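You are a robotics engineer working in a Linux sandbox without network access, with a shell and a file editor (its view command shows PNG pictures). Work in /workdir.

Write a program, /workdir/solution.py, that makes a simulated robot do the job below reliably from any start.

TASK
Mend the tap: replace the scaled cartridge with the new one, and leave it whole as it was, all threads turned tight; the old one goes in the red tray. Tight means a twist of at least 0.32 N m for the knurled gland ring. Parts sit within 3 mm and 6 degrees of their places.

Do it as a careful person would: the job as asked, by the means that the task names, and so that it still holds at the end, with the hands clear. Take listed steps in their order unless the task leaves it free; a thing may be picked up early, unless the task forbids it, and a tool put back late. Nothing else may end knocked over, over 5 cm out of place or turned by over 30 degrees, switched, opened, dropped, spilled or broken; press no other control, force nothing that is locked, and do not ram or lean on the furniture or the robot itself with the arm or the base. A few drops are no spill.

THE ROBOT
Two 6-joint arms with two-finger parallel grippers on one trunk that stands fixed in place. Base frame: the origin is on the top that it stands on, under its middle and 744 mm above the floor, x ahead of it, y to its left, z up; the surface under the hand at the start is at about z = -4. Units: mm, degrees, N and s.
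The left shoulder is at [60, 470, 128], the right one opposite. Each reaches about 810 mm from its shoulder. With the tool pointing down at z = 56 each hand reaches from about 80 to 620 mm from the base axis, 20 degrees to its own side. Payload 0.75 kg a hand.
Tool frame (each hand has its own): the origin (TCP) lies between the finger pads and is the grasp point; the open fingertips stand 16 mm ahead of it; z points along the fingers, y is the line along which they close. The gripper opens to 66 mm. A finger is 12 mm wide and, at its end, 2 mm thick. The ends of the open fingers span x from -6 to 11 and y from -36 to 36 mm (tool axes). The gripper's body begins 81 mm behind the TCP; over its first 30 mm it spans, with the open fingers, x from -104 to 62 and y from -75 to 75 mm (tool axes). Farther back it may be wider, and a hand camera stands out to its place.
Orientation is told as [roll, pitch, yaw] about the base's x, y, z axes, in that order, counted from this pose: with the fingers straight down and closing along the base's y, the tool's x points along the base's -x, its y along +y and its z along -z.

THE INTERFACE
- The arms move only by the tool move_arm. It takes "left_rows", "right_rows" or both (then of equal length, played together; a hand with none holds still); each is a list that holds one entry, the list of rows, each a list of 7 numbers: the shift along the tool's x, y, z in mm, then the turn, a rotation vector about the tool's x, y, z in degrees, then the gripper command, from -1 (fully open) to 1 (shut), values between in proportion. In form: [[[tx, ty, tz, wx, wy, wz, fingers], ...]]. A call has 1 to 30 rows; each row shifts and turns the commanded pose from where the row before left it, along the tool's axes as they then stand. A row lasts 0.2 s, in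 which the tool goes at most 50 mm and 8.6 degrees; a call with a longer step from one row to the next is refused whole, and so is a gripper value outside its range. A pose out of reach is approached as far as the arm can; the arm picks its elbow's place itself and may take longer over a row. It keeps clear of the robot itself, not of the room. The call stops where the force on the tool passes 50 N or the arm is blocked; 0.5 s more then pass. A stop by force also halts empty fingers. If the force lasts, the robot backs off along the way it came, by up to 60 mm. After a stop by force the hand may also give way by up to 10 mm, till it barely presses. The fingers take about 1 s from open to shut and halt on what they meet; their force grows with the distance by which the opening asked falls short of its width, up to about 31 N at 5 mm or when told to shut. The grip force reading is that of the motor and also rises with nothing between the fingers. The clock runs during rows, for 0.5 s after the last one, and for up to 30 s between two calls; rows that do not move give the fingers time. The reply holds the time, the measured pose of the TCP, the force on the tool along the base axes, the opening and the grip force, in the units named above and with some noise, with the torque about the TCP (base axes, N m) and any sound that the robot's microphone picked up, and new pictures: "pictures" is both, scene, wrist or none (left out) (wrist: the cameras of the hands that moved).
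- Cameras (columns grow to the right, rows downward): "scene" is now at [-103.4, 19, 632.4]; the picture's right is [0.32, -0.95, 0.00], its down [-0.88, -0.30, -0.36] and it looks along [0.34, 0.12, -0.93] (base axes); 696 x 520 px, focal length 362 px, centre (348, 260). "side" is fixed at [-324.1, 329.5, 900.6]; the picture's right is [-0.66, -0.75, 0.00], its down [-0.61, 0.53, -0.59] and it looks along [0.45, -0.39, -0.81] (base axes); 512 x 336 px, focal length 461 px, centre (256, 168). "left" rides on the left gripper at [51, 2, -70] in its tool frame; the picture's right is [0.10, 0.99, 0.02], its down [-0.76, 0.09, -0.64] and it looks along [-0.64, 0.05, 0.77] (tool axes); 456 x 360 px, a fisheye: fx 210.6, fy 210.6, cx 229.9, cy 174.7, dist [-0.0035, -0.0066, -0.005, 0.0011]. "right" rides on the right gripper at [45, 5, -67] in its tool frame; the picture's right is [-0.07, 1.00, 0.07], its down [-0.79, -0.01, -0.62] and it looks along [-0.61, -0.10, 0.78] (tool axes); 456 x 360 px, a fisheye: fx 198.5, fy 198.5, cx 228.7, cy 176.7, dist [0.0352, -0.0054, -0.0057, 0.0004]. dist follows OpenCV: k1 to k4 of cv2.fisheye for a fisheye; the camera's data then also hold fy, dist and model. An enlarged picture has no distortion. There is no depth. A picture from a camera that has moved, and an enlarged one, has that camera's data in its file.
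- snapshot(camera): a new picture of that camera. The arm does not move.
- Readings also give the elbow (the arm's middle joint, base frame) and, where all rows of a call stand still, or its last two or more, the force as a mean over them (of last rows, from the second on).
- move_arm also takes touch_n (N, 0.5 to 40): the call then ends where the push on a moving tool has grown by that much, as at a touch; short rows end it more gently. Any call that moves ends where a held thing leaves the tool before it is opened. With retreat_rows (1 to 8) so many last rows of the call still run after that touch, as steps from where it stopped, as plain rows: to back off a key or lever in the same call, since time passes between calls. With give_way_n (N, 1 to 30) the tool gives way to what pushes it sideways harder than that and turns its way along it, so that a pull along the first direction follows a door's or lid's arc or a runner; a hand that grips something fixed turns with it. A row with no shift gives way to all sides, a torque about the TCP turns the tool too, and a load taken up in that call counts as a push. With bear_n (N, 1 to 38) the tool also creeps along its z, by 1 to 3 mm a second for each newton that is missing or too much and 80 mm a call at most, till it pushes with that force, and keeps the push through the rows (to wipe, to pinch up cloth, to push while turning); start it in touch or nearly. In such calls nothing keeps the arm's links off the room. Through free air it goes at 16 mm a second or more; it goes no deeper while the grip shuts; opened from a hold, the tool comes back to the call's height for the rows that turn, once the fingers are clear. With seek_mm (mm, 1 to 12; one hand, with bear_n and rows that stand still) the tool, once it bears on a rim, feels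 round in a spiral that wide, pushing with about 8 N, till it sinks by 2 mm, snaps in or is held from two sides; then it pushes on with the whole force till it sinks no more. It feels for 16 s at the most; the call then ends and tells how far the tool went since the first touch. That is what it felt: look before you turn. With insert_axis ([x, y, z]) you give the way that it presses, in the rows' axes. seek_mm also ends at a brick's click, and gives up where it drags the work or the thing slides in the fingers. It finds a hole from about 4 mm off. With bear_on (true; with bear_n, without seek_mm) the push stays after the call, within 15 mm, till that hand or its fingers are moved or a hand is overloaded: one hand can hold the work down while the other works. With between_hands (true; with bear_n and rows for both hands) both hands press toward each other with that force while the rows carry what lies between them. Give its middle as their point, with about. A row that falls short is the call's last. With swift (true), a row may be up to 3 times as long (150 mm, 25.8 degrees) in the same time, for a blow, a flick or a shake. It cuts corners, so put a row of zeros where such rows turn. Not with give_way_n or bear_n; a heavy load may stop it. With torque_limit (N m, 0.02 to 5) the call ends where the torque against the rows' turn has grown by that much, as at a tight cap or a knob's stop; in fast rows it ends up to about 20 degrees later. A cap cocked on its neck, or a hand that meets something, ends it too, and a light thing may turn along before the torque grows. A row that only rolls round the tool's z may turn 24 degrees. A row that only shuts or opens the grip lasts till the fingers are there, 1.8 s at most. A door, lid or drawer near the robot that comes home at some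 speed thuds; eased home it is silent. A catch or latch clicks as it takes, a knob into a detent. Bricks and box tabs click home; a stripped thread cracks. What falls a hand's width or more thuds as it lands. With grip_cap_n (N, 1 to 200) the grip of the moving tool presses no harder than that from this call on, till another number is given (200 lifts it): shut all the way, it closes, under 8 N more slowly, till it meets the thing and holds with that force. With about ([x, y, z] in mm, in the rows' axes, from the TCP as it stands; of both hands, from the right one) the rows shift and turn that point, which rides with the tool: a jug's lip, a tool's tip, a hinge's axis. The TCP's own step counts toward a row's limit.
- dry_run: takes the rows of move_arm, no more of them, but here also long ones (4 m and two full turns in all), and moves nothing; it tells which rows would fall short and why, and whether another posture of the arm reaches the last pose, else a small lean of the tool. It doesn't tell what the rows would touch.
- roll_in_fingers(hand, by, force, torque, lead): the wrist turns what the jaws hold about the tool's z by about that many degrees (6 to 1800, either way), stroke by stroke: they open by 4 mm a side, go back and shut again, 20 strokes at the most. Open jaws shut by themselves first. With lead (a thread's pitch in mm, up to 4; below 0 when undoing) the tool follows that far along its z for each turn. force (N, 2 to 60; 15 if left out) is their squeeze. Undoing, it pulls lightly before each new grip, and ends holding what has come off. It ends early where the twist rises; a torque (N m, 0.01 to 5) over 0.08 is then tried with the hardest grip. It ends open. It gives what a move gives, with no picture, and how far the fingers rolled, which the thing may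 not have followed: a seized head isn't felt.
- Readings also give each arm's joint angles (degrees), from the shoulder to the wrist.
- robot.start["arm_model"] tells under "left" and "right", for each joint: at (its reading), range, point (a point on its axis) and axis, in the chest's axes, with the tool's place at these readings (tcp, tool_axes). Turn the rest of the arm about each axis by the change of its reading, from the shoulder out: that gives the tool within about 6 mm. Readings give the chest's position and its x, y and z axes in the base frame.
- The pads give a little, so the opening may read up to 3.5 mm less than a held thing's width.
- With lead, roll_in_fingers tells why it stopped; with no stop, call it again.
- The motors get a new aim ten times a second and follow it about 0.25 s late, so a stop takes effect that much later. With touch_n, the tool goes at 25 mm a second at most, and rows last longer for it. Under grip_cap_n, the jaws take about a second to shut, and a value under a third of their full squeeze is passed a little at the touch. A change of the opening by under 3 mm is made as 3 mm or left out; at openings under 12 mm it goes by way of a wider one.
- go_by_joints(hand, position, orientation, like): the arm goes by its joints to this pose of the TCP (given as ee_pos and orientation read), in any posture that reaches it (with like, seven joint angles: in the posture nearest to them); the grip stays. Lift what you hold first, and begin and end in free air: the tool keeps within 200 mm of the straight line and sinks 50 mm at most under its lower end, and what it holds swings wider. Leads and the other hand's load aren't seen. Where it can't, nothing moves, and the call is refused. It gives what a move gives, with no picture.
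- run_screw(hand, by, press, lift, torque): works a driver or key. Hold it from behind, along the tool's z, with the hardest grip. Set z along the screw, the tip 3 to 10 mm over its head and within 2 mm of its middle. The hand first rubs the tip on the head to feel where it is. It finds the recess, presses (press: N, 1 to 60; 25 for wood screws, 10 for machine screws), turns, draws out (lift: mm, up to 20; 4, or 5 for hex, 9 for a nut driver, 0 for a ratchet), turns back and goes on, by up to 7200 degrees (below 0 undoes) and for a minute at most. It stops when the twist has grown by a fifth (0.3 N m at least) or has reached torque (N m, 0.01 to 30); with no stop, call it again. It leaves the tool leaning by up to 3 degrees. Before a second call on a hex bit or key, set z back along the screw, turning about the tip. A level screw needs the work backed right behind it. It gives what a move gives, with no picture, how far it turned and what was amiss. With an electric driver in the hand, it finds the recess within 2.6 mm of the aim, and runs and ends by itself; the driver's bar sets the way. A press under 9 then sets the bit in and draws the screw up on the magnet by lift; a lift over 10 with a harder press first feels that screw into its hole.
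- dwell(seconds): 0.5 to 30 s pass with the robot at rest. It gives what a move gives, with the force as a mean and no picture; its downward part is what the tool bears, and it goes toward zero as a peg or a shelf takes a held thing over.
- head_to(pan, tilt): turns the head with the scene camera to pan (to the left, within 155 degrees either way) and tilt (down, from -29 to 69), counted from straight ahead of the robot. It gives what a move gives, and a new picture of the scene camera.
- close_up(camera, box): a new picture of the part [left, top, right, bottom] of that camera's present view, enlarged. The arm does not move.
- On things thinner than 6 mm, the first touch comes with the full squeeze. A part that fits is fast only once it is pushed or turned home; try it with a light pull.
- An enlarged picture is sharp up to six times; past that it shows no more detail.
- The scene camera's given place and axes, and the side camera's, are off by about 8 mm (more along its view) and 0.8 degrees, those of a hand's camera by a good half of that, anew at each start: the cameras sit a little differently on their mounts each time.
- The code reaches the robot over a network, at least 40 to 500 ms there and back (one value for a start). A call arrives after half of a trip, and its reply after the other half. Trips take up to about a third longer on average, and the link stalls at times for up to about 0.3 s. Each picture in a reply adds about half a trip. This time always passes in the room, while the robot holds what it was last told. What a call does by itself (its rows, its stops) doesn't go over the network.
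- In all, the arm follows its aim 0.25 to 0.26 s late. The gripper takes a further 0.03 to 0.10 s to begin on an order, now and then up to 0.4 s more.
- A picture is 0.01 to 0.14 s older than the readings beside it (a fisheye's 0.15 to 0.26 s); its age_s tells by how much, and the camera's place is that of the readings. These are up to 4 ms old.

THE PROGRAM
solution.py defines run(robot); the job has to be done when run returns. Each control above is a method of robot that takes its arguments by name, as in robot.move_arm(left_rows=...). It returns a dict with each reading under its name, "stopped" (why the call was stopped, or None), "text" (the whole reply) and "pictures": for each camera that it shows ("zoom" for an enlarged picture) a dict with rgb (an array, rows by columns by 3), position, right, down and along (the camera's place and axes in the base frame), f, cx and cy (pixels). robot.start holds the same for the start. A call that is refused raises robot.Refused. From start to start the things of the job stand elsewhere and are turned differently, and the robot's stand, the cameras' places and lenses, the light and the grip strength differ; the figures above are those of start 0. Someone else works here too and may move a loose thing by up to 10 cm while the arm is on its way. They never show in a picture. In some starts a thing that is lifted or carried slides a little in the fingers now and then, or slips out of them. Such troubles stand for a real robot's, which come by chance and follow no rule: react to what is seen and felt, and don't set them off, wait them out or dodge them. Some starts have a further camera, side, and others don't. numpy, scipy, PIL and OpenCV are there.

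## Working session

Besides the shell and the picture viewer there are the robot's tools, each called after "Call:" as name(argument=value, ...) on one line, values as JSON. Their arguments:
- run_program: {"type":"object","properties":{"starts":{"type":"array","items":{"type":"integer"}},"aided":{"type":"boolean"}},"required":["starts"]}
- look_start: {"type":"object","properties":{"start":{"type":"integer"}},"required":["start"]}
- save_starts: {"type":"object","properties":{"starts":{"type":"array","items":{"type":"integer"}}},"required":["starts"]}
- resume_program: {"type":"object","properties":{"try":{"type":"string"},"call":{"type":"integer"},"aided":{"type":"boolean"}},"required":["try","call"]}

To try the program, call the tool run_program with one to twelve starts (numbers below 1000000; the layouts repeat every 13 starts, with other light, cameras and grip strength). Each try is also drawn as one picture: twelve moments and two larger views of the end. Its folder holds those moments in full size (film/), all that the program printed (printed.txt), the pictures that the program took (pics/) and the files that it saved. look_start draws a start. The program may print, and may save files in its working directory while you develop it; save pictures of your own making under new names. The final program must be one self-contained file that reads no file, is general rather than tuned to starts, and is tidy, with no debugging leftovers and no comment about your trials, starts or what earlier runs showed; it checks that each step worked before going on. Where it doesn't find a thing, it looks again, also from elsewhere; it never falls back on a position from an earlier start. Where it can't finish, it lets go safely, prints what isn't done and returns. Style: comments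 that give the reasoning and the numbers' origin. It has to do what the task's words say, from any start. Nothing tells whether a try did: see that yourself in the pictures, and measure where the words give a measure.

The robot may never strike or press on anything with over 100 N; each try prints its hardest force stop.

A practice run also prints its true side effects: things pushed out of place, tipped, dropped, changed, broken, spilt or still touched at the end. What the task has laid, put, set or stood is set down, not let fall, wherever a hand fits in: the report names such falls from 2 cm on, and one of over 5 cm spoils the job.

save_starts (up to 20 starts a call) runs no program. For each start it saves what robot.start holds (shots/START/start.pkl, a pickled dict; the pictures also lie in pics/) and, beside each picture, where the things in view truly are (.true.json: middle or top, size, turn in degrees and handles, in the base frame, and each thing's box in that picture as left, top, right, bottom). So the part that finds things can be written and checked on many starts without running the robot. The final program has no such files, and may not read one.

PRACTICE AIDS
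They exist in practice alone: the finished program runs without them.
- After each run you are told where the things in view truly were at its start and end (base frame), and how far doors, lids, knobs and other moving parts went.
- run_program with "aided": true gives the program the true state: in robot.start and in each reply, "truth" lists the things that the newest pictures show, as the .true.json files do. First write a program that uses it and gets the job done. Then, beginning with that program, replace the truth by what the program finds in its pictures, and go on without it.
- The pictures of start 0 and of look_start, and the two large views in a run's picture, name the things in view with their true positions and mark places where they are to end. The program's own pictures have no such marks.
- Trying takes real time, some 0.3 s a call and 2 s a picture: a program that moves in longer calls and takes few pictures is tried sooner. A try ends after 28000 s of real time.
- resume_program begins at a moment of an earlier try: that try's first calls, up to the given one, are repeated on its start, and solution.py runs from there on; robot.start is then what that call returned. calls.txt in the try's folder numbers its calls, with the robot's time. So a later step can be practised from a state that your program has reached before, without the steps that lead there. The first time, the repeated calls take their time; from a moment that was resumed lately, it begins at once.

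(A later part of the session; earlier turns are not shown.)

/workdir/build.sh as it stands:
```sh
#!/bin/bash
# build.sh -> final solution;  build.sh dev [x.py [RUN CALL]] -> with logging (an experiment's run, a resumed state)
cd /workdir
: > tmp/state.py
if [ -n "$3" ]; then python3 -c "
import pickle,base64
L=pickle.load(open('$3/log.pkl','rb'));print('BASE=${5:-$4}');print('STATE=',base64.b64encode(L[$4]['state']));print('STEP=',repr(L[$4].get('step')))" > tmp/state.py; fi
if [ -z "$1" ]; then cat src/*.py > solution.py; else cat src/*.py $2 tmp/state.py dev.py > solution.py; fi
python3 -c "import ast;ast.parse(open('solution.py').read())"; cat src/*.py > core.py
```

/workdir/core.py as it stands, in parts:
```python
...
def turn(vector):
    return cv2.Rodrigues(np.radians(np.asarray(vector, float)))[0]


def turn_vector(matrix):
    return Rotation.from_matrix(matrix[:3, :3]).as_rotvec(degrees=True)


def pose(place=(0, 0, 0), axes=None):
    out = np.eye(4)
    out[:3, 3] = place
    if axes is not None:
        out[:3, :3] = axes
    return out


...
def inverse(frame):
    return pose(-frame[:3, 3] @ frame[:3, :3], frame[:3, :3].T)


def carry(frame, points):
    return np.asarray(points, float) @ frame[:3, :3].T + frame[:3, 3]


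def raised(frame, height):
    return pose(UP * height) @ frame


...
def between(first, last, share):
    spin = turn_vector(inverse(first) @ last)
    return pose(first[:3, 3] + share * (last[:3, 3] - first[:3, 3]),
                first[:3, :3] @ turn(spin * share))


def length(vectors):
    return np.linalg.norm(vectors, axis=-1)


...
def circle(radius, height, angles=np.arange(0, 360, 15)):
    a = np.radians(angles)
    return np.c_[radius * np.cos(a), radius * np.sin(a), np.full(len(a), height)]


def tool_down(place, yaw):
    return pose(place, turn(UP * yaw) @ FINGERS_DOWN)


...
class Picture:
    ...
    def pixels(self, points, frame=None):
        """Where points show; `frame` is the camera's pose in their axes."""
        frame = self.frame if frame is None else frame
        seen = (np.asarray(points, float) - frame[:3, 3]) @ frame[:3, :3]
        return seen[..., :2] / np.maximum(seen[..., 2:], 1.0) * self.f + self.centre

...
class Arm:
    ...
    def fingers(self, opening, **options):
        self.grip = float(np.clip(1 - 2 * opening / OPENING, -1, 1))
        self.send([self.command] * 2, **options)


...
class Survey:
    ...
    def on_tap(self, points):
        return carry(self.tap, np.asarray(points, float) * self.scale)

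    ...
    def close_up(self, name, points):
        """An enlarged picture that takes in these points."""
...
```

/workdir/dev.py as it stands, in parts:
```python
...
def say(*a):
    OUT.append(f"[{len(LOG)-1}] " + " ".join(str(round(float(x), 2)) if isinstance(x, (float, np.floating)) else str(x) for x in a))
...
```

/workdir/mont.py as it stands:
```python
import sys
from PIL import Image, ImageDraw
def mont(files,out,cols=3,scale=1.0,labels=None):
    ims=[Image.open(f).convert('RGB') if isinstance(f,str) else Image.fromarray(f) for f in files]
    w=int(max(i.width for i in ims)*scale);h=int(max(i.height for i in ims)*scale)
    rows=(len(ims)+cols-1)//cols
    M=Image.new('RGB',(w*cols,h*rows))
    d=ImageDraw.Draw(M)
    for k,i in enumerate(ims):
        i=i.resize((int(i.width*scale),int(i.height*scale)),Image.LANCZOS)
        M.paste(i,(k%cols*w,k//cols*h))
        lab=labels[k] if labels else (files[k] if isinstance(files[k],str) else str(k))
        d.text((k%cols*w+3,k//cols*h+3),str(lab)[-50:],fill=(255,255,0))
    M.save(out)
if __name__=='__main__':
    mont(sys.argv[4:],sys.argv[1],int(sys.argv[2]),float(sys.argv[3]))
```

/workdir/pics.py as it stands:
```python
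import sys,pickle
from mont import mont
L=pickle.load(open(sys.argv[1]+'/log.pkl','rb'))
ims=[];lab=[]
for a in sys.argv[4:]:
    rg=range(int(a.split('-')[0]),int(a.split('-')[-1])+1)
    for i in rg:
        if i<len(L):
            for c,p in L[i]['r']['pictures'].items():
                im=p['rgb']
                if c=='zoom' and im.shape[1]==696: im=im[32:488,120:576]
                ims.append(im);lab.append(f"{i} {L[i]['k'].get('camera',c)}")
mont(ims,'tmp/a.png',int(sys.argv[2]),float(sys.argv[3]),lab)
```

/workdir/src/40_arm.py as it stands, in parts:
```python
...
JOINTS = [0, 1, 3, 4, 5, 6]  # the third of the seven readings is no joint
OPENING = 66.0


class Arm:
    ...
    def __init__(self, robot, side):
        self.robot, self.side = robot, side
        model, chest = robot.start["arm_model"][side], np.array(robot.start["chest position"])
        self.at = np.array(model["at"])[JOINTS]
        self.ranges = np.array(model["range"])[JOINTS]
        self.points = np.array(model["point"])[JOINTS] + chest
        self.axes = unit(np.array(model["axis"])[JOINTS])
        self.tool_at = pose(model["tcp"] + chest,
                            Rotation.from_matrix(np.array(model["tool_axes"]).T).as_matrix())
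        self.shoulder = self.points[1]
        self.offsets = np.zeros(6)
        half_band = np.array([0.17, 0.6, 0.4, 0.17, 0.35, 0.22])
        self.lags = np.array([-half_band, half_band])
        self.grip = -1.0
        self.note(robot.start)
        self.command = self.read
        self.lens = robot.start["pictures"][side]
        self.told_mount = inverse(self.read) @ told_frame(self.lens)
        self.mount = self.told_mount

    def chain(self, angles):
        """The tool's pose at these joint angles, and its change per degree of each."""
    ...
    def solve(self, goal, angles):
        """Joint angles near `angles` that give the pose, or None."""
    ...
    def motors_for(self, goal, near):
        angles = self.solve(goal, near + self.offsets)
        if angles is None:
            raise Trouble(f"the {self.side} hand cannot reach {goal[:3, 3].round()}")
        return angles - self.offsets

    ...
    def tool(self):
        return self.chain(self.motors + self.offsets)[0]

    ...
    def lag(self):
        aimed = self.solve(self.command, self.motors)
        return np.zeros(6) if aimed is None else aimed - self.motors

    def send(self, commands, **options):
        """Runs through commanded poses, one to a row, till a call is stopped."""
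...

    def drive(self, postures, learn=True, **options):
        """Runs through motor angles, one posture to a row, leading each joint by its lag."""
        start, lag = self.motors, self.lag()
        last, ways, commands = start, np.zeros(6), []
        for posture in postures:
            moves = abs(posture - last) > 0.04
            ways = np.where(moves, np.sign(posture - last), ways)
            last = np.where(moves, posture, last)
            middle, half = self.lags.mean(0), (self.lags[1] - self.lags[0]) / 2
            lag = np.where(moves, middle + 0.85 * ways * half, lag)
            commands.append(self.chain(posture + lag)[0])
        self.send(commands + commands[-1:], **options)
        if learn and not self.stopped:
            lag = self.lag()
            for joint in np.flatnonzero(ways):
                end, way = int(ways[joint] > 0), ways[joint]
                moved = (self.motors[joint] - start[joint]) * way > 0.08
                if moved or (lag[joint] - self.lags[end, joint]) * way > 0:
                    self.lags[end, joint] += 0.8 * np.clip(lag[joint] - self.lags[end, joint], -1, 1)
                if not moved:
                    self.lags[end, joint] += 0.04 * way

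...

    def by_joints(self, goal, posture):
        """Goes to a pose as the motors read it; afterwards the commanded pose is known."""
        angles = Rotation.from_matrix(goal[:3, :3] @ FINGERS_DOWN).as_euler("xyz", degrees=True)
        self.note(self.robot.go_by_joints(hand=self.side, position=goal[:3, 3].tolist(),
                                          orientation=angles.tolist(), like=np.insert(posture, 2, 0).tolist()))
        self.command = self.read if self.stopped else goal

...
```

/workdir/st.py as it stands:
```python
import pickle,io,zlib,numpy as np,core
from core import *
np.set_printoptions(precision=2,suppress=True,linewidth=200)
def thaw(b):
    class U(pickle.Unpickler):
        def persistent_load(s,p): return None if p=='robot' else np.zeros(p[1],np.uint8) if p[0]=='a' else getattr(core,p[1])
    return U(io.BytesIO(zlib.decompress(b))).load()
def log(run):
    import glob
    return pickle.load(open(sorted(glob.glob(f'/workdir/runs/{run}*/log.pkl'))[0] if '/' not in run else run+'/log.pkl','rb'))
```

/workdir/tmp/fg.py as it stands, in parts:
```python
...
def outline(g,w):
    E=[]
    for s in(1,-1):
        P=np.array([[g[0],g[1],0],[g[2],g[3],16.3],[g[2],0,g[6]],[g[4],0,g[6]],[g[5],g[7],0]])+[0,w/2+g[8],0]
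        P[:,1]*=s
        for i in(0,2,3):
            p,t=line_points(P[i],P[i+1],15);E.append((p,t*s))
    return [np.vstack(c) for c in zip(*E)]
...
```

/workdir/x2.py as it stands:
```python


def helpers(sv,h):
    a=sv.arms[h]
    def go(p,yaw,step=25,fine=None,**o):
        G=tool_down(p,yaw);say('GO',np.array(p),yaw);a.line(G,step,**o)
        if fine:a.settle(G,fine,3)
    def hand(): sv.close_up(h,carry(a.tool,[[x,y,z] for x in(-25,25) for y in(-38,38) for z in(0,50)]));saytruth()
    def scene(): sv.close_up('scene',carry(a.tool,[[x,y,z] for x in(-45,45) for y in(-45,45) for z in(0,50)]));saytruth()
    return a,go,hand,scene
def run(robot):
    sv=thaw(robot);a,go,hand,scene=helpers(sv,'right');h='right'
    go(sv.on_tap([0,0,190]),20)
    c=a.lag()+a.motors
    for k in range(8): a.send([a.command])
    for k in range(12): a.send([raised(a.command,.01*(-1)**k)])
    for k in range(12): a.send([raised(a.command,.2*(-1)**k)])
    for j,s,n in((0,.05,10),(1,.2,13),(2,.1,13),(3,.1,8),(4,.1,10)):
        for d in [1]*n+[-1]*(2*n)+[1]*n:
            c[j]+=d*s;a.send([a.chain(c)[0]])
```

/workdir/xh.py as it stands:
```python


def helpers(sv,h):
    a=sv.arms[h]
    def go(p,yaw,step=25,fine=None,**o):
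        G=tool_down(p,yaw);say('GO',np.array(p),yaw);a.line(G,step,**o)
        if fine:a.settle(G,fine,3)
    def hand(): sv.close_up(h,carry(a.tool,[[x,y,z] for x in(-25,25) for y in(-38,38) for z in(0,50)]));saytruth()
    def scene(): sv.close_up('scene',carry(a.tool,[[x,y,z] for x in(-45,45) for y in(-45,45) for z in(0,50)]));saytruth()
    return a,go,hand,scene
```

```bash
cd /workdir && cat >> tmp/fg.py <<'E'
  np.set_printoptions(precision=1,linewidth=250)
  for k,M,pic,w,f,n,u in O:
    r=((pic.pixels(outline(g,w)[0],pose(g[9:]*(k-.5))@M)-f)*n).sum(1)*u
    print(w);print(r.reshape(2,45))
E
python3 tmp/fg.py | tail -18
```

```text
65.9
[[-0.8 -0.9 -0.8 -0.8 -0.8 -0.8 -0.8 -0.8 -0.9 -0.9 -0.9 -0.9 -0.9 -0.9 -0.9  1.   1.1  1.   1.   1.   1.   0.9  1.   0.9  0.9  0.9  0.9  0.9  0.8  0.9  1.5  1.5  1.5  1.5  1.4  1.5  1.5  1.4  1.5  1.5  1.5  1.5  1.5  1.5  1.6]
 [ 1.   1.1  1.1  1.   0.9  1.   1.   0.9  0.9  0.9  0.9  0.8  0.9  0.8  0.9 -0.7 -0.7 -0.7 -0.6 -0.7 -0.7 -0.7 -0.7 -0.7 -0.7 -0.7 -0.8 -0.8 -0.7 -0.7 -0.8 -0.8 -0.7 -0.8 -0.7 -0.7 -0.7 -0.7 -0.6 -0.6 -0.6 -0.6 -0.6 -0.5 -1.1]]
43.0
[[-0.5 -0.6 -0.6 -0.6 -0.7 -0.7 -0.6 -0.7 -0.8 -0.7 -0.6 -0.7 -0.7 -0.7 -0.7  0.7  0.7  0.7  0.8  0.6  0.6  0.6  0.6  0.5  0.6  0.6  0.6  0.5  0.5  0.6  0.9  0.8  0.8  0.8  0.8  0.9  0.9  0.8  0.9  0.9  0.9  0.9  0.8  0.8  0.9]
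 [ 1.   0.9  1.   0.9  0.8  0.9  0.9  0.9  0.8  0.8  0.8  0.9  0.9  0.8  0.8 -0.8 -0.8 -0.8 -0.8 -0.8 -0.8 -0.8 -0.8 -0.9 -0.8 -0.9 -0.9 -0.9 -0.9 -0.9 -0.9 -0.9 -0.9 -0.9 -0.9 -0.9 -0.8 -0.8 -0.9 -0.9 -0.9 -0.8 -0.7 -0.9 -0.9]]
19.9
[[-0.6 -0.5 -0.6 -0.7 -0.6 -0.6 -0.6 -0.5 -0.6 -0.5 -0.5 -0.6 -0.5 -0.6 -0.5  1.   1.   1.   1.   1.   0.9  0.9  0.9  0.9  0.9  0.9  0.9  0.9  0.8  0.9  1.   0.9  1.   0.9  0.9  0.9  0.9  0.9  0.9  0.7  0.7  0.7  0.7  0.7  0.6]
 [ 0.6  0.6  0.6  0.6  0.6  0.5  0.6  0.6  0.6  0.6  0.6  0.6  0.8  0.7  0.8 -0.4 -0.4 -0.3 -0.4 -0.5 -0.4 -0.4 -0.5 -0.5 -0.4 -0.5 -0.5 -0.5 -0.5 -0.6 -0.5 -0.6 -0.6 -0.7 -0.7 -0.6 -0.7 -0.6 -0.7 -0.7 -0.8 -0.9 -0.8 -0.  -0.9]]
66.1
[[ 0.  -0.  -0.  -0.  -0.   0.   0.  -0.  -0.  -0.  -0.   0.   0.7  0.6  0.6  1.2  1.1  1.1  1.   1.   0.9  0.8  0.8  0.7  0.7  0.6  0.6  0.5  0.4  0.4  0.3  0.3  0.4  0.4  0.3  0.3  0.3  0.3  0.3  0.2  0.2  0.2  0.3  0.2  0.2]
 [-0.6 -0.6 -0.6 -0.6 -0.6 -0.5 -0.6 -0.6 -0.6 -0.6 -0.6 -0.5 -0.5 -0.5 -0.5 -2.5 -2.5 -2.5 -2.5 -2.4 -2.3 -2.4 -2.3 -2.3 -2.3 -2.2 -2.3 -2.2 -2.2 -2.  -1.1 -1.1 -1.1 -1.  -1.  -0.9 -0.9 -0.9 -0.9 -1.  -1.2 -0.7 -0.7 -0.6 -0.6]]
43.0
[[ 0.6  0.7  0.5  0.5  0.4  0.3  0.3  0.3  0.2  0.2  0.1  0.1 -0.   0.  -0.   1.6  1.5  1.4  1.5  1.3  1.2  1.2  1.2  1.1  1.1  1.   0.9  0.8  0.8  0.7  0.9  0.9  0.9  0.9  0.9  0.8  0.8  0.7  0.7  0.7  0.7  0.7  0.7  0.7  0.5]
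 [-0.3 -0.1 -0.2 -0.2 -0.1 -0.1 -0.1 -0.1 -0.1 -0.   0.  -0.  -0.  -0.   0.  -2.1 -2.1 -2.1 -2.1 -2.1 -2.  -1.9 -1.9 -1.9 -1.9 -1.8 -1.9 -1.8 -1.8 -1.6 -1.1 -1.2 -1.2 -1.  -1.1 -1.1 -1.1 -1.  -1.  -1.  -1.1 -0.9 -0.  -1.2 -0.9]]
20.0
[[-0.3 -0.2 -0.3 -0.3 -0.3 -0.4 -0.4 -0.4 -0.4 -0.5 -0.5 -0.5 -0.6 -0.5 -0.5  1.7  1.7  1.6  1.6  1.6  1.4  1.2  1.2  1.3  1.3  1.2  1.   1.   0.9  1.   1.1  1.   1.1  1.   1.   1.   0.9  0.9  0.9  0.9  0.9  0.8  0.8  0.7  0.7]
 [ 0.4  0.4  0.5  0.5  0.5  0.6  0.5  0.6  0.6  0.7  0.7  0.7  0.7  0.7  0.8 -1.8 -1.8 -1.8 -1.6 -1.7 -1.7 -1.6 -1.6 -1.5 -1.5 -1.5 -1.5 -1.3 -1.4 -1.4 -1.1 -1.2 -1.3 -1.3 -1.2 -1.2 -1.3 -1.2 -1.3 -1.3 -1.1 -1.3 -1.2 -1.2 -1.2]]
```

```bash
cd /workdir && python3 - <<'E'
s=open('src/40_arm.py').read()
s=s.replace('''OPENING = 66.0
''','''OPENING = 66.0
STIFFNESS = np.array([0.75, 4.6, 4.0, 0.18, 0.65, 0.18])  # N m per degree that a motor trails
''')
s=s.replace('''        half_band = np.array([0.17, 0.6, 0.4, 0.17, 0.35, 0.22])
        self.lags = np.array([-half_band, half_band])
''','''        self.sag = np.array([0, -0.8, 0, 0, -0.1, 0])
        self.friction = np.array([0.08, 0.8, 0.35, 0.12, 0.25, 0.25])
''')
a=s.index('    def drive(');b=s.index('    def by_joints')
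s=s[:a]+'''    def drive(self, postures, load=None, **options):
        """Runs through motor angles, one posture to a row, leading each joint by its lag.

        `load` is the upward force in N that the tool is to exert; it is given,
        be it 0, whenever the tool touches something.
        """
        extra = self.chain(postures[-1])[1][2] * np.degrees(1e-3) * (load or 0) / STIFFNESS
        ways, commands = np.zeros(6), []
        for last, posture in zip([self.motors, *postures], postures):
            ways = np.clip(ways + (posture - last) / self.soft, -1, 1)
            commands.append(self.chain(posture + self.sag + ways * self.friction + extra)[0])
        self.send(commands + commands[-1:], **options)
        if load is None and not self.stopped:
            short = np.clip(postures[-1] - self.motors, -1, 1)
            self.sag = self.sag + self.g1 * short
            self.friction = np.maximum(self.friction + self.g2 * short * ways, 0)

    soft, g1, g2 = 0.2, 0.25, 0.12

    def line(self, goal, step=25.0, **options):
        """Goes straight to a true pose, `step` mm to a row at the most."""
        start = self.tool
        count = int(max(length(goal[:3, 3] - start[:3, 3]) / step,
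                        length(turn_vector(inverse(start) @ goal)) / 6.0)) + 1
        postures = [self.motors]
        for share in np.linspace(0, 1, count + 1)[1:]:
            postures.append(self.motors_for(between(start, goal, share), postures[-1]))
        self.drive(postures[1:], **options)

    def settle(self, goal, within=0.5, tries=6):
        for _ in range(tries):
            miss = inverse(goal) @ self.tool
            if length(miss[:2, 3]) < within and abs(miss[2, 3]) < 1:
                return
            self.line(goal, 3.0)

    def push(self, goal, most, step=1.5):
        """Works the tool up or down to a pose with up to `most` N; gives the way left."""
        way = np.sign(goal[2, 3] - self.tool[2, 3])
        force = 0.0
        for _ in range(80):
            before = self.tool[2, 3]
            left = (goal[2, 3] - before) * way
            if left < 0.4 or force > most:
                break
            self.line(raised(goal, -way * max(left - step, 0)), 2.0, load=way * force)
            if self.stopped:
                break
            gained = (self.tool[2, 3] - before) * way
            force = max(0.0, force + min(3.0, 3.0 * (0.7 * step - gained)))
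        return (goal[2, 3] - self.tool[2, 3]) * way

'''+s[b:]
open('src/40_arm.py','w').write(s)
E
(cat xh.py; cat <<'E'
def run(robot):
    sv=thaw(robot);a,go,hand,scene=helpers(sv,'right');h='right'
    a.sag = np.array([0, -1.1, 0, 0, -0.1, 0]);a.friction = np.array([0.08, 0.8, 0.35, 0.12, 0.25, 0.25])
    G=tool_down(sv.on_tap([0,0,165]),20)
    def err(G): return (carry(a.tool,[0,0,30])-carry(G,[0,0,30]))
    R={}
    for mode in(0,1,2):
      for rep in range(5):
        a.line(raised(G,25));a.line(G,4);E=[err(G)]
        for k in range(5):
            if mode==0: a.line(G)
            else:
                J=a.chain(a.motors+a.offsets)[1];J=J[:3]+np.radians(np.cross(J[3:].T,[0,0,-30])).T
                js=[0,2] if mode==1 else [0,4]
                d=np.zeros(6);d[js]=-np.linalg.solve(J[:2,js],err(G)[:2])
                a.drive([a.motors+d])
            E.append(err(G))
        T=a.tool;a.line(raised(T,-3),2);E.append(err(raised(T,-3)))
        T=a.tool;a.drive([a.motors+[0,.5,0,0,0,0]]);E.append(err(raised(T,-3)))
        say('RES',mode,length(np.array(E)[:,:2]),np.array(E)[:,2],a.sag,a.friction)
E
) > x2.py && ./build.sh dev x2.py runs/009_start1 233
```

```text
(no output)
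```

Call:
resume_program(try="009_start1", call=233)

```text
start 1: the program ran to its end; ended at 475 s after 135 calls; force stops 0; side effects: none; picture: runs/013_start1/film.png
truly, at the start (base frame, mm): new cartridge middle [67.0, -342.0, 23.0], turned -125.0 degrees; knurled gland ring middle [107.0, -121.0, 89.0], turned -99.0 degrees; blue tap knob middle [107.0, -121.0, 121.0], turned -99.0 degrees; red tray top [142.0, 188.0, -4.0], turned -80.0 degrees; leaflet middle [336.0, -167.0, 132.0], turned -92.0 degrees
truly, at the end (base frame, mm): new cartridge middle [67.0, -342.0, 23.0], turned -125.0 degrees; knurled gland ring middle [111.0, -248.0, 0.0], turned 108.0 degrees; blue tap knob middle [14.0, -218.0, 4.0], turned -60.0 degrees; scaled cartridge middle [107.0, -121.0, 92.0], turned -99.0 degrees; red tray top [142.0, 188.0, -4.0], turned -80.0 degrees; leaflet middle [336.0, -167.0, 132.0], turned -92.0 degrees; red tray middle [142.0, 188.0, 7.0], turned -80.0 degrees
```

```bash
cd /workdir && grep RES runs/013_start1/out.txt | cut -c7-270
```

```text
RES 0 [0.85 1.03 1.03 0.95 0.95 0.95 1.11 0.34] [ 1.64  0.73  0.73  0.73  0.73  0.73  1.63 -0.32] [ 0.09 -0.89 -0.04  0.15 -0.25  0.14] [0.1  0.93 0.39 0.15 0.28 0.29]
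RES 0 [0.92 1.08 0.75 0.57 0.18 0.18 0.11 0.49] [-0.81  0.64  1.04  0.01 -0.08 -0.08 -0.29 -1.33] [-0.02 -1.01  0.02  0.12 -0.23  0.  ] [0.12 0.92 0.36 0.14 0.2  0.3 ]
RES 0 [0.69 0.66 0.59 0.59 0.59 0.5  0.15 0.31] [ 0.71 -0.48 -0.48 -0.48 -0.48 -0.4   1.7   0.18] [-0.09 -0.94 -0.08  0.12 -0.35 -0.01] [0.13 0.95 0.44 0.15 0.24 0.26]
RES 0 [1.59 0.52 0.38 0.73 0.4  0.4  0.4  0.37] [-1.   -0.27 -0.28 -0.26 -0.27 -0.27  1.3   0.78] [-0.08 -1.09 -0.04  0.17 -0.25 -0.13] [0.13 0.97 0.54 0.16 0.32 0.19]
RES 0 [1.42 1.52 1.3  0.64 0.64 0.64 0.55 0.17] [-0.49 -0.48  0.63  0.63  0.63  0.63  0.61 -2.45] [-0.04 -1.01 -0.11  0.18 -0.17 -0.12] [0.15 0.99 0.51 0.16 0.29 0.23]
RES 1 [0.52 0.75 0.75 0.68 0.68 0.68 0.27 0.5 ] [-1.81 -2.01 -2.01 -2.01 -2.01 -2.01  0.   -1.23] [ 0.07 -1.1   0.05  0.14 -0.24 -0.02] [0.17 0.9  0.52 0.16 0.25 0.22]
RES 1 [1.12 1.25 0.46 0.54 0.65 0.65 1.01 0.58] [-0.4   1.44  0.53  0.6   1.69  1.69 -0.5   1.19] [ 0.13 -1.01 -0.06  0.11 -0.27  0.03] [0.19 0.93 0.51 0.16 0.28 0.22]
RES 1 [1.   1.63 1.99 0.75 0.78 0.78 1.4  0.4 ] [ 0.1  -0.02  4.52  1.89  1.9   1.9   0.72 -1.33] [ 0.05 -1.08 -0.04  0.14 -0.37 -0.02] [0.21 0.89 0.54 0.16 0.31 0.22]
RES 1 [0.81 0.48 0.48 0.24 0.17 0.17 0.6  0.25] [-0.38 -0.37 -0.37 -0.37 -0.27 -0.27  1.43  0.26] [ 0.01 -0.99 -0.15  0.14 -0.29 -0.06] [0.22 0.89 0.56 0.16 0.31 0.23]
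RES 1 [0.18 0.29 0.58 0.3  0.3  0.59 0.38 0.18] [ 0.03  0.03  0.21  1.11  1.11  1.12  0.71 -0.03] [ 0.02 -0.9  -0.06  0.14 -0.39 -0.04] [0.23 0.86 0.55 0.17 0.26 0.22]
RES 2 [0.72 0.18 0.18 0.41 0.31 0.31 0.05 0.34] [ 0.   -0.01 -0.01 -0.11 -0.11 -0.11 -0.18 -0.33] [ 0.03 -0.97 -0.04  0.12 -0.33 -0.04] [0.24 0.84 0.57 0.17 0.27 0.2 ]
RES 2 [1.01 0.63 0.63 0.63 0.63 0.63 1.25 0.24] [0.51 0.5  0.5  0.5  0.5  0.5  1.53 0.18] [ 0.13 -0.96  0.02  0.1  -0.51  0.06] [0.24 0.89 0.57 0.17 0.29 0.15]
RES 2 [0.69 0.84 1.15 1.63 0.27 1.01 0.82 0.32] [-0.7  -0.77 -0.78 -0.52 -0.68 -0.77  1.91  0.08] [ 0.07 -0.95  0.03  0.1  -0.44  0.02] [0.22 0.89 0.62 0.17 0.31 0.16]
RES 2 [0.64 0.84 0.67 0.67 0.67 0.62 1.47 0.29] [-1.06 -1.27 -1.27 -1.27 -1.27 -1.17  0.71 -2.45] [-0.02 -1.02 -0.09  0.12 -0.37 -0.03] [0.24 0.88 0.62 0.18 0.33 0.22]
RES 2 [0.91 0.95 1.33 0.69 0.41 0.21 0.81 0.11] [ 0.33  0.1   0.14  0.14  0.14  0.13 -0.7   1.39] [ 0.08 -0.93 -0.13  0.16 -0.2   0.1 ] [0.26 0.91 0.58 0.18 0.3  0.22]
```

```bash
cd /workdir && (cat xh.py; cat <<'E'
def run(robot):
    sv=thaw(robot);a,go,hand,scene=helpers(sv,'right');h='right'
    a.sag = np.array([0, -1., 0, .1, -0.3, 0]);a.friction = np.array([0.1, 0.9, 0.45, 0.15, 0.25, 0.25])
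    t=sv.table
    go([160,-320,150],80);go([160,-320,t+57],80,15)
    say('left',a.push(tool_down([160,-320,t+48],80),5));hand()
    a.fingers(40);go([160,-320,t+110],80,10);hand();a.fingers(66)
    c=np.array([71,-343,t])
    def see(): sv.close_up(h,carry(pose(c),np.vstack([circle(25,0),circle(15,70)])))
    for d,yaw in(([60,0,100],0),([90,0,70],180),([0,60,100],-90),([0,0,110],90),([0,0,90],20)):
        go(c+d+[0,0,20],yaw if yaw!=-90 else 45);go(c+d,yaw);see()
    sv.close_up('scene',carry(pose(c),np.vstack([circle(25,0),circle(15,70)])))
E
) > x2.py && ./build.sh dev x2.py runs/009_start1 261
```

```text
(no output)
```

Call:
resume_program(try="009_start1", call=261, aided=true)

```text
start 1: the program ran to its end; ended at 375 s after 19 calls; force stops 0; side effects: none; picture: runs/014_start1/film.png
truly, at the start (base frame, mm): new cartridge middle [67.0, -342.0, 23.0], turned -125.0 degrees; knurled gland ring middle [107.0, -121.0, 89.0], turned -99.0 degrees; blue tap knob middle [107.0, -121.0, 121.0], turned -99.0 degrees; red tray top [142.0, 188.0, -4.0], turned -80.0 degrees; leaflet middle [336.0, -167.0, 132.0], turned -92.0 degrees
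truly, at the end (base frame, mm): new cartridge middle [67.0, -342.0, 23.0], turned -125.0 degrees; knurled gland ring middle [111.0, -248.0, 0.0], turned 108.0 degrees; blue tap knob middle [14.0, -218.0, 4.0], turned -60.0 degrees; scaled cartridge middle [154.0, -314.0, 23.0], turned -40.0 degrees; red tray top [142.0, 188.0, -4.0], turned -80.0 degrees; leaflet middle [336.0, -167.0, 132.0], turned -92.0 degrees
^^^^^^^^^^^^^^^^^^^^^^^^^^^^^^^^^^^^^^^^
  File "solution.py", line 657, in f
    try: r = getattr(s._r, n)(**k)
             ~~~~~~~~~~~~~~~~^^^^^
           ~~~~~~~~~~~~^^
Refused: row 1 steps farther than a row can; nothing moved
```

```bash
cd /workdir && grep -v GO runs/014_start1/out.txt | cut -c1-170 | uniq -f1; python3 pics.py runs/014_start1 4 0.8 209-400
```

```text
[262]     r t 349.8 [ 156.8 -319.4  153. ] [-0.5 -0.7 79.9] F [ 3.8 10.   5. ] Tz -0.05 w 17.8 33.3
[263]     r t 352.0 [ 161.  -321.2   55.7] [-0.  -0.1 80.3] F [0.2 1.7 6.9] Tz 0.02 w 17.8 33.2
[264]     r t 353.2 [ 159.7 -321.1   54.1] [ 0.2  0.3 79.8] F [-0.3 -4.6  3.8] Tz 0.02 w 17.8 32.4
[265]     r t 354.2 [ 159.6 -320.4   52.9] [-0.  -0.2 79.8] F [ 1.6 -1.1  8. ] Tz 0.07 w 17.8 33.1
[266]     r t 355.2 [ 159.5 -320.5   51.6] [ 0.1  0.1 80.3] F [-1.6 -1.6  6. ] Tz -0.06 w 17.8 33.0
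[267]     r t 356.2 [ 160.1 -320.    50.5] [ 0.1  0.  79.8] F [1.7 0.3 7.9] Tz 0.04 w 17.8 33.5
[268]     r t 357.2 [ 160.  -320.1   50.4] [ 0.1  0.  79.8] F [4.8 5.1 7.7] Tz 0.02 w 17.8 32.6
[269]     r t 358.2 [ 159.9 -319.5   50.3] [-0.1 -0.1 80.1] F [ 5.   3.3 10.4] Tz -0.03 w 17.8 33.1
[269] left 3.85
[270] TRUTH scaled:[155, -316, 24] y-40 t3 blue:[14, -218, 4] y-60 t0 knurled:[111, -248, 0] y108 t0 new:[67, -342, 23] y-125 t0
[271]     r t 360.4 [ 159.7 -319.4   50.3] [-0.3  0.  80.1] F [ 3.9  1.1 -0.1] Tz -0.03 w 39.8 0.0
[272]     r t 362.4 [ 160.5 -321.7  109.2] [-0.1 -0.2 79.8] F [ -0.8   2.3 -11.6] Tz -0.04 w 39.8 0.0
[273] TRUTH scaled:[154, -314, 23] y-40 t0 blue:[14, -218, 4] y-60 t0 knurled:[111, -248, 0] y108 t0 new:[67, -342, 23] y-125 t0
[274]     r t 364.7 [ 160.4 -321.6  109.2] [-0.3 -0.2 79.8] F [ 1.7 -0.8  1.6] Tz -0.01 w 65.8 0.1
[275]     r t 368.3 [ 130.8 -342.8  119.7] [ 0.5  0.  -0.2] F [5.3 6.4 1.1] Tz 0.05 w 65.8 0.1
[276]     r t 369.1 [ 130.5 -342.8  103. ] [ 0.2  0.1 -0.2] F [ 1.4 -2.1  8.7] Tz 0.01 w 65.8 0.1 right hand out of reach, approached as far as the arm can: row 1 (row 1:
[278]     r t 374.1 [ 151.2 -345.2   94.7] [   0.1   -0.1 -121.6] F [-6.4 -4.5  1.7] Tz 0.06 w 65.8 0.1 right hand out of reach, approached as far as the arm can: row 21 
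[279]     r t 374.9 [ 151.2 -345.2   94.7] [   0.1   -0.1 -121.6] F [-5.6 -4.3  2.1] Tz 0.03 w 65.8 0.0
[279] REFUSED move_arm row 1 steps farther than a row can; nothing moved
[279] Traceback (most recent call last):
  File "solution.py", line 696, in run
    try: _run(Spy(robot))
         ~~~~^^^^^^^^^^^^
  File "solution.py", line 608, in run
    go(c+d+[0,0,20],yaw if yaw!=-90 else 45);go(c+d,yaw);see()
                                             ~~^^^^^^^^^
  File "solution.py", line 593, in go
                                                 ~~~~~~^^^^^^^^^^^^
  File "solution.py", line 435, in line
    self.drive(postures[1:], **options)
    ~~~~~~~~~~^^^^^^^^^^^^^^^^^^^^^^^^^
  File "solution.py", line 419, in drive
    self.send(commands + commands[-1:], **options)
    ~~~~~~~~~^^^^^^^^^^^^^^^^^^^^^^^^^^^^^^^^^^^^^
  File "solution.py", line 672, in send
    o = _send(s, *a, **k)
  File "solution.py", line 403, in send
    self.note(self.robot.move_arm(**{f"{self.side}_rows": [rows]}, **options))
              ~~~~~~~~~~~~~~~~~~~^^^^^^^^^^^^^^^^^^^^^^^^^^^^^^^^^^^^^^^^^^^^
  File "solution.py", line 657, in f
    try: r = getattr(s._r, n)(**k)
             ~~~~~~~~~~~~~~~~^^^^^
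           ~~~~~~~~~~~~^^
Refused: row 1 steps farther than a row can; nothing moved

[279] survey [ 112.45 -123.79   -1.6 ] 99.89 [3.11 3.09 6.86 0.43 0.41 0.39] [0. 0. 0. 0. 0. 0.] [0. 0. 0. 0. 0. 0.] [-1.63  9.55  2.06  0.06  0.22  0.2 ] [ 0.31 -0.01  0
[279] cpu 0.22
```

View /workdir/tmp/a.png

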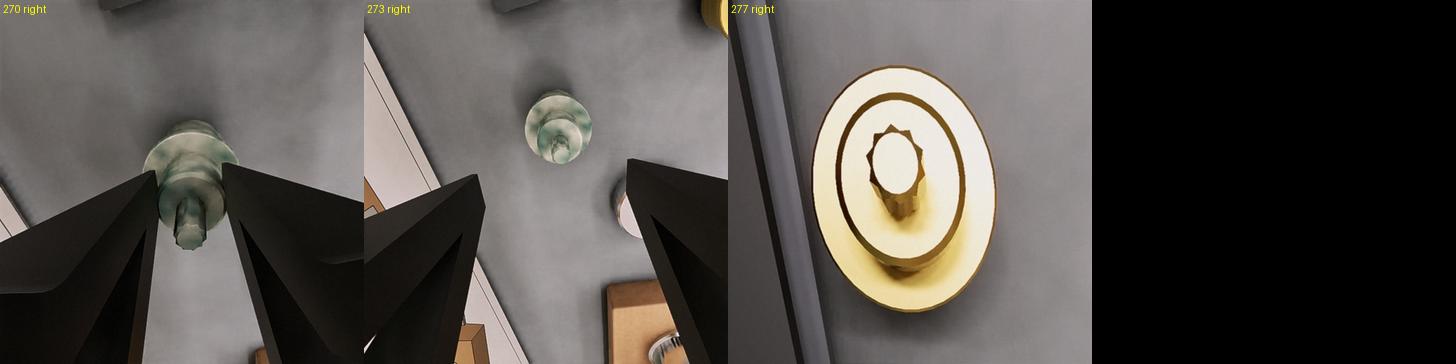

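```bash
cd /workdir && grep "out of reach" runs/014_start1/out.txt | cut -c95-1500
```

```text
0.1 right hand out of reach, approached as far as the arm can: row 1 (row 1: the arm would meet the robot's body; short by 3.0 mm and 0.0 degrees)
 65.8 0.1 right hand out of reach, approached as far as the arm can: row 21 (row 21: joint 6 at its end (1 is at the shoulder); short by 1.0 mm and 4.0 degrees)
```

```bash
cd /workdir && ls shots/0 shots/0/pics && python3 - <<'E'
import json,glob
from st import *
from mont import mont
ims=[]
for s in range(13):
    T={}
    for f in glob.glob(f'shots/{s}/pics/*.true.json'):
        d=json.load(open(f))
        for t in (d if isinstance(d,list) else d.get('things',d)): T[t['name']]=t
    l=T['leaflet'];c=np.array(l['centre'],float);n=turn([0,0,l['yaw']])@[0,1,0]
    print(s,l['centre'],l['size'],l['yaw'],'to centre plane: cart',round((c-T['new cartridge']['centre'])@n) if 'new cartridge' in T else None,'tap',round((c-T['knurled gland ring']['centre'])@n))
    ims.append(pickle.load(open(f'shots/{s}/start.pkl','rb'))['pictures']['scene']['rgb'])
L=log('006');ims[0]=L[3]['r']['pictures']['scene']['rgb']
mont([ims[i] for i in(0,2,4,6,9,11)],'tmp/a.png',3,.75,['ov1','2','4','6','9','11'])
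E
```

```text
shots/0:
pics
start.pkl

shots/0/pics:
000_left.json
000_left.png
000_left.true.json
000_right.json
000_right.png
000_right.true.json
000_scene.json
000_scene.png
000_scene.true.json
000_side.json
000_side.png
000_side.true.json
0 [316.0, -243.0, 121.0] [396.0, 182.0, 250.0] -82.0 to centre plane: cart 197 tap 177
1 [336.0, -167.0, 132.0] [442.0, 203.0, 279.0] -92.0 to centre plane: cart 263 tap 230
2 [358.0, -244.0, 125.0] [427.0, 196.0, 270.0] -69.0 to centre plane: cart 211 tap 151
3 [324.0, -73.0, 126.0] [401.0, 184.0, 253.0] -104.0 to centre plane: cart 230 tap 207
4 [342.0, -169.0, 121.0] [414.0, 190.0, 262.0] -84.0 to centre plane: cart 353 tap 220
5 [328.0, -225.0, 120.0] [405.0, 186.0, 256.0] -85.0 to centre plane: cart 292 tap 188
6 [369.0, -219.0, 133.0] [453.0, 208.0, 286.0] -107.0 to centre plane: cart 179 tap 269
7 [363.0, -194.0, 123.0] [403.0, 185.0, 254.0] -70.0 to centre plane: cart 256 tap 188
8 [379.0, -125.0, 123.0] [412.0, 189.0, 260.0] -105.0 to centre plane: cart 187 tap 251Traceback (most recent call last):
  File "<stdin>", line 10, in <module>
KeyError: 'leaflet'
```

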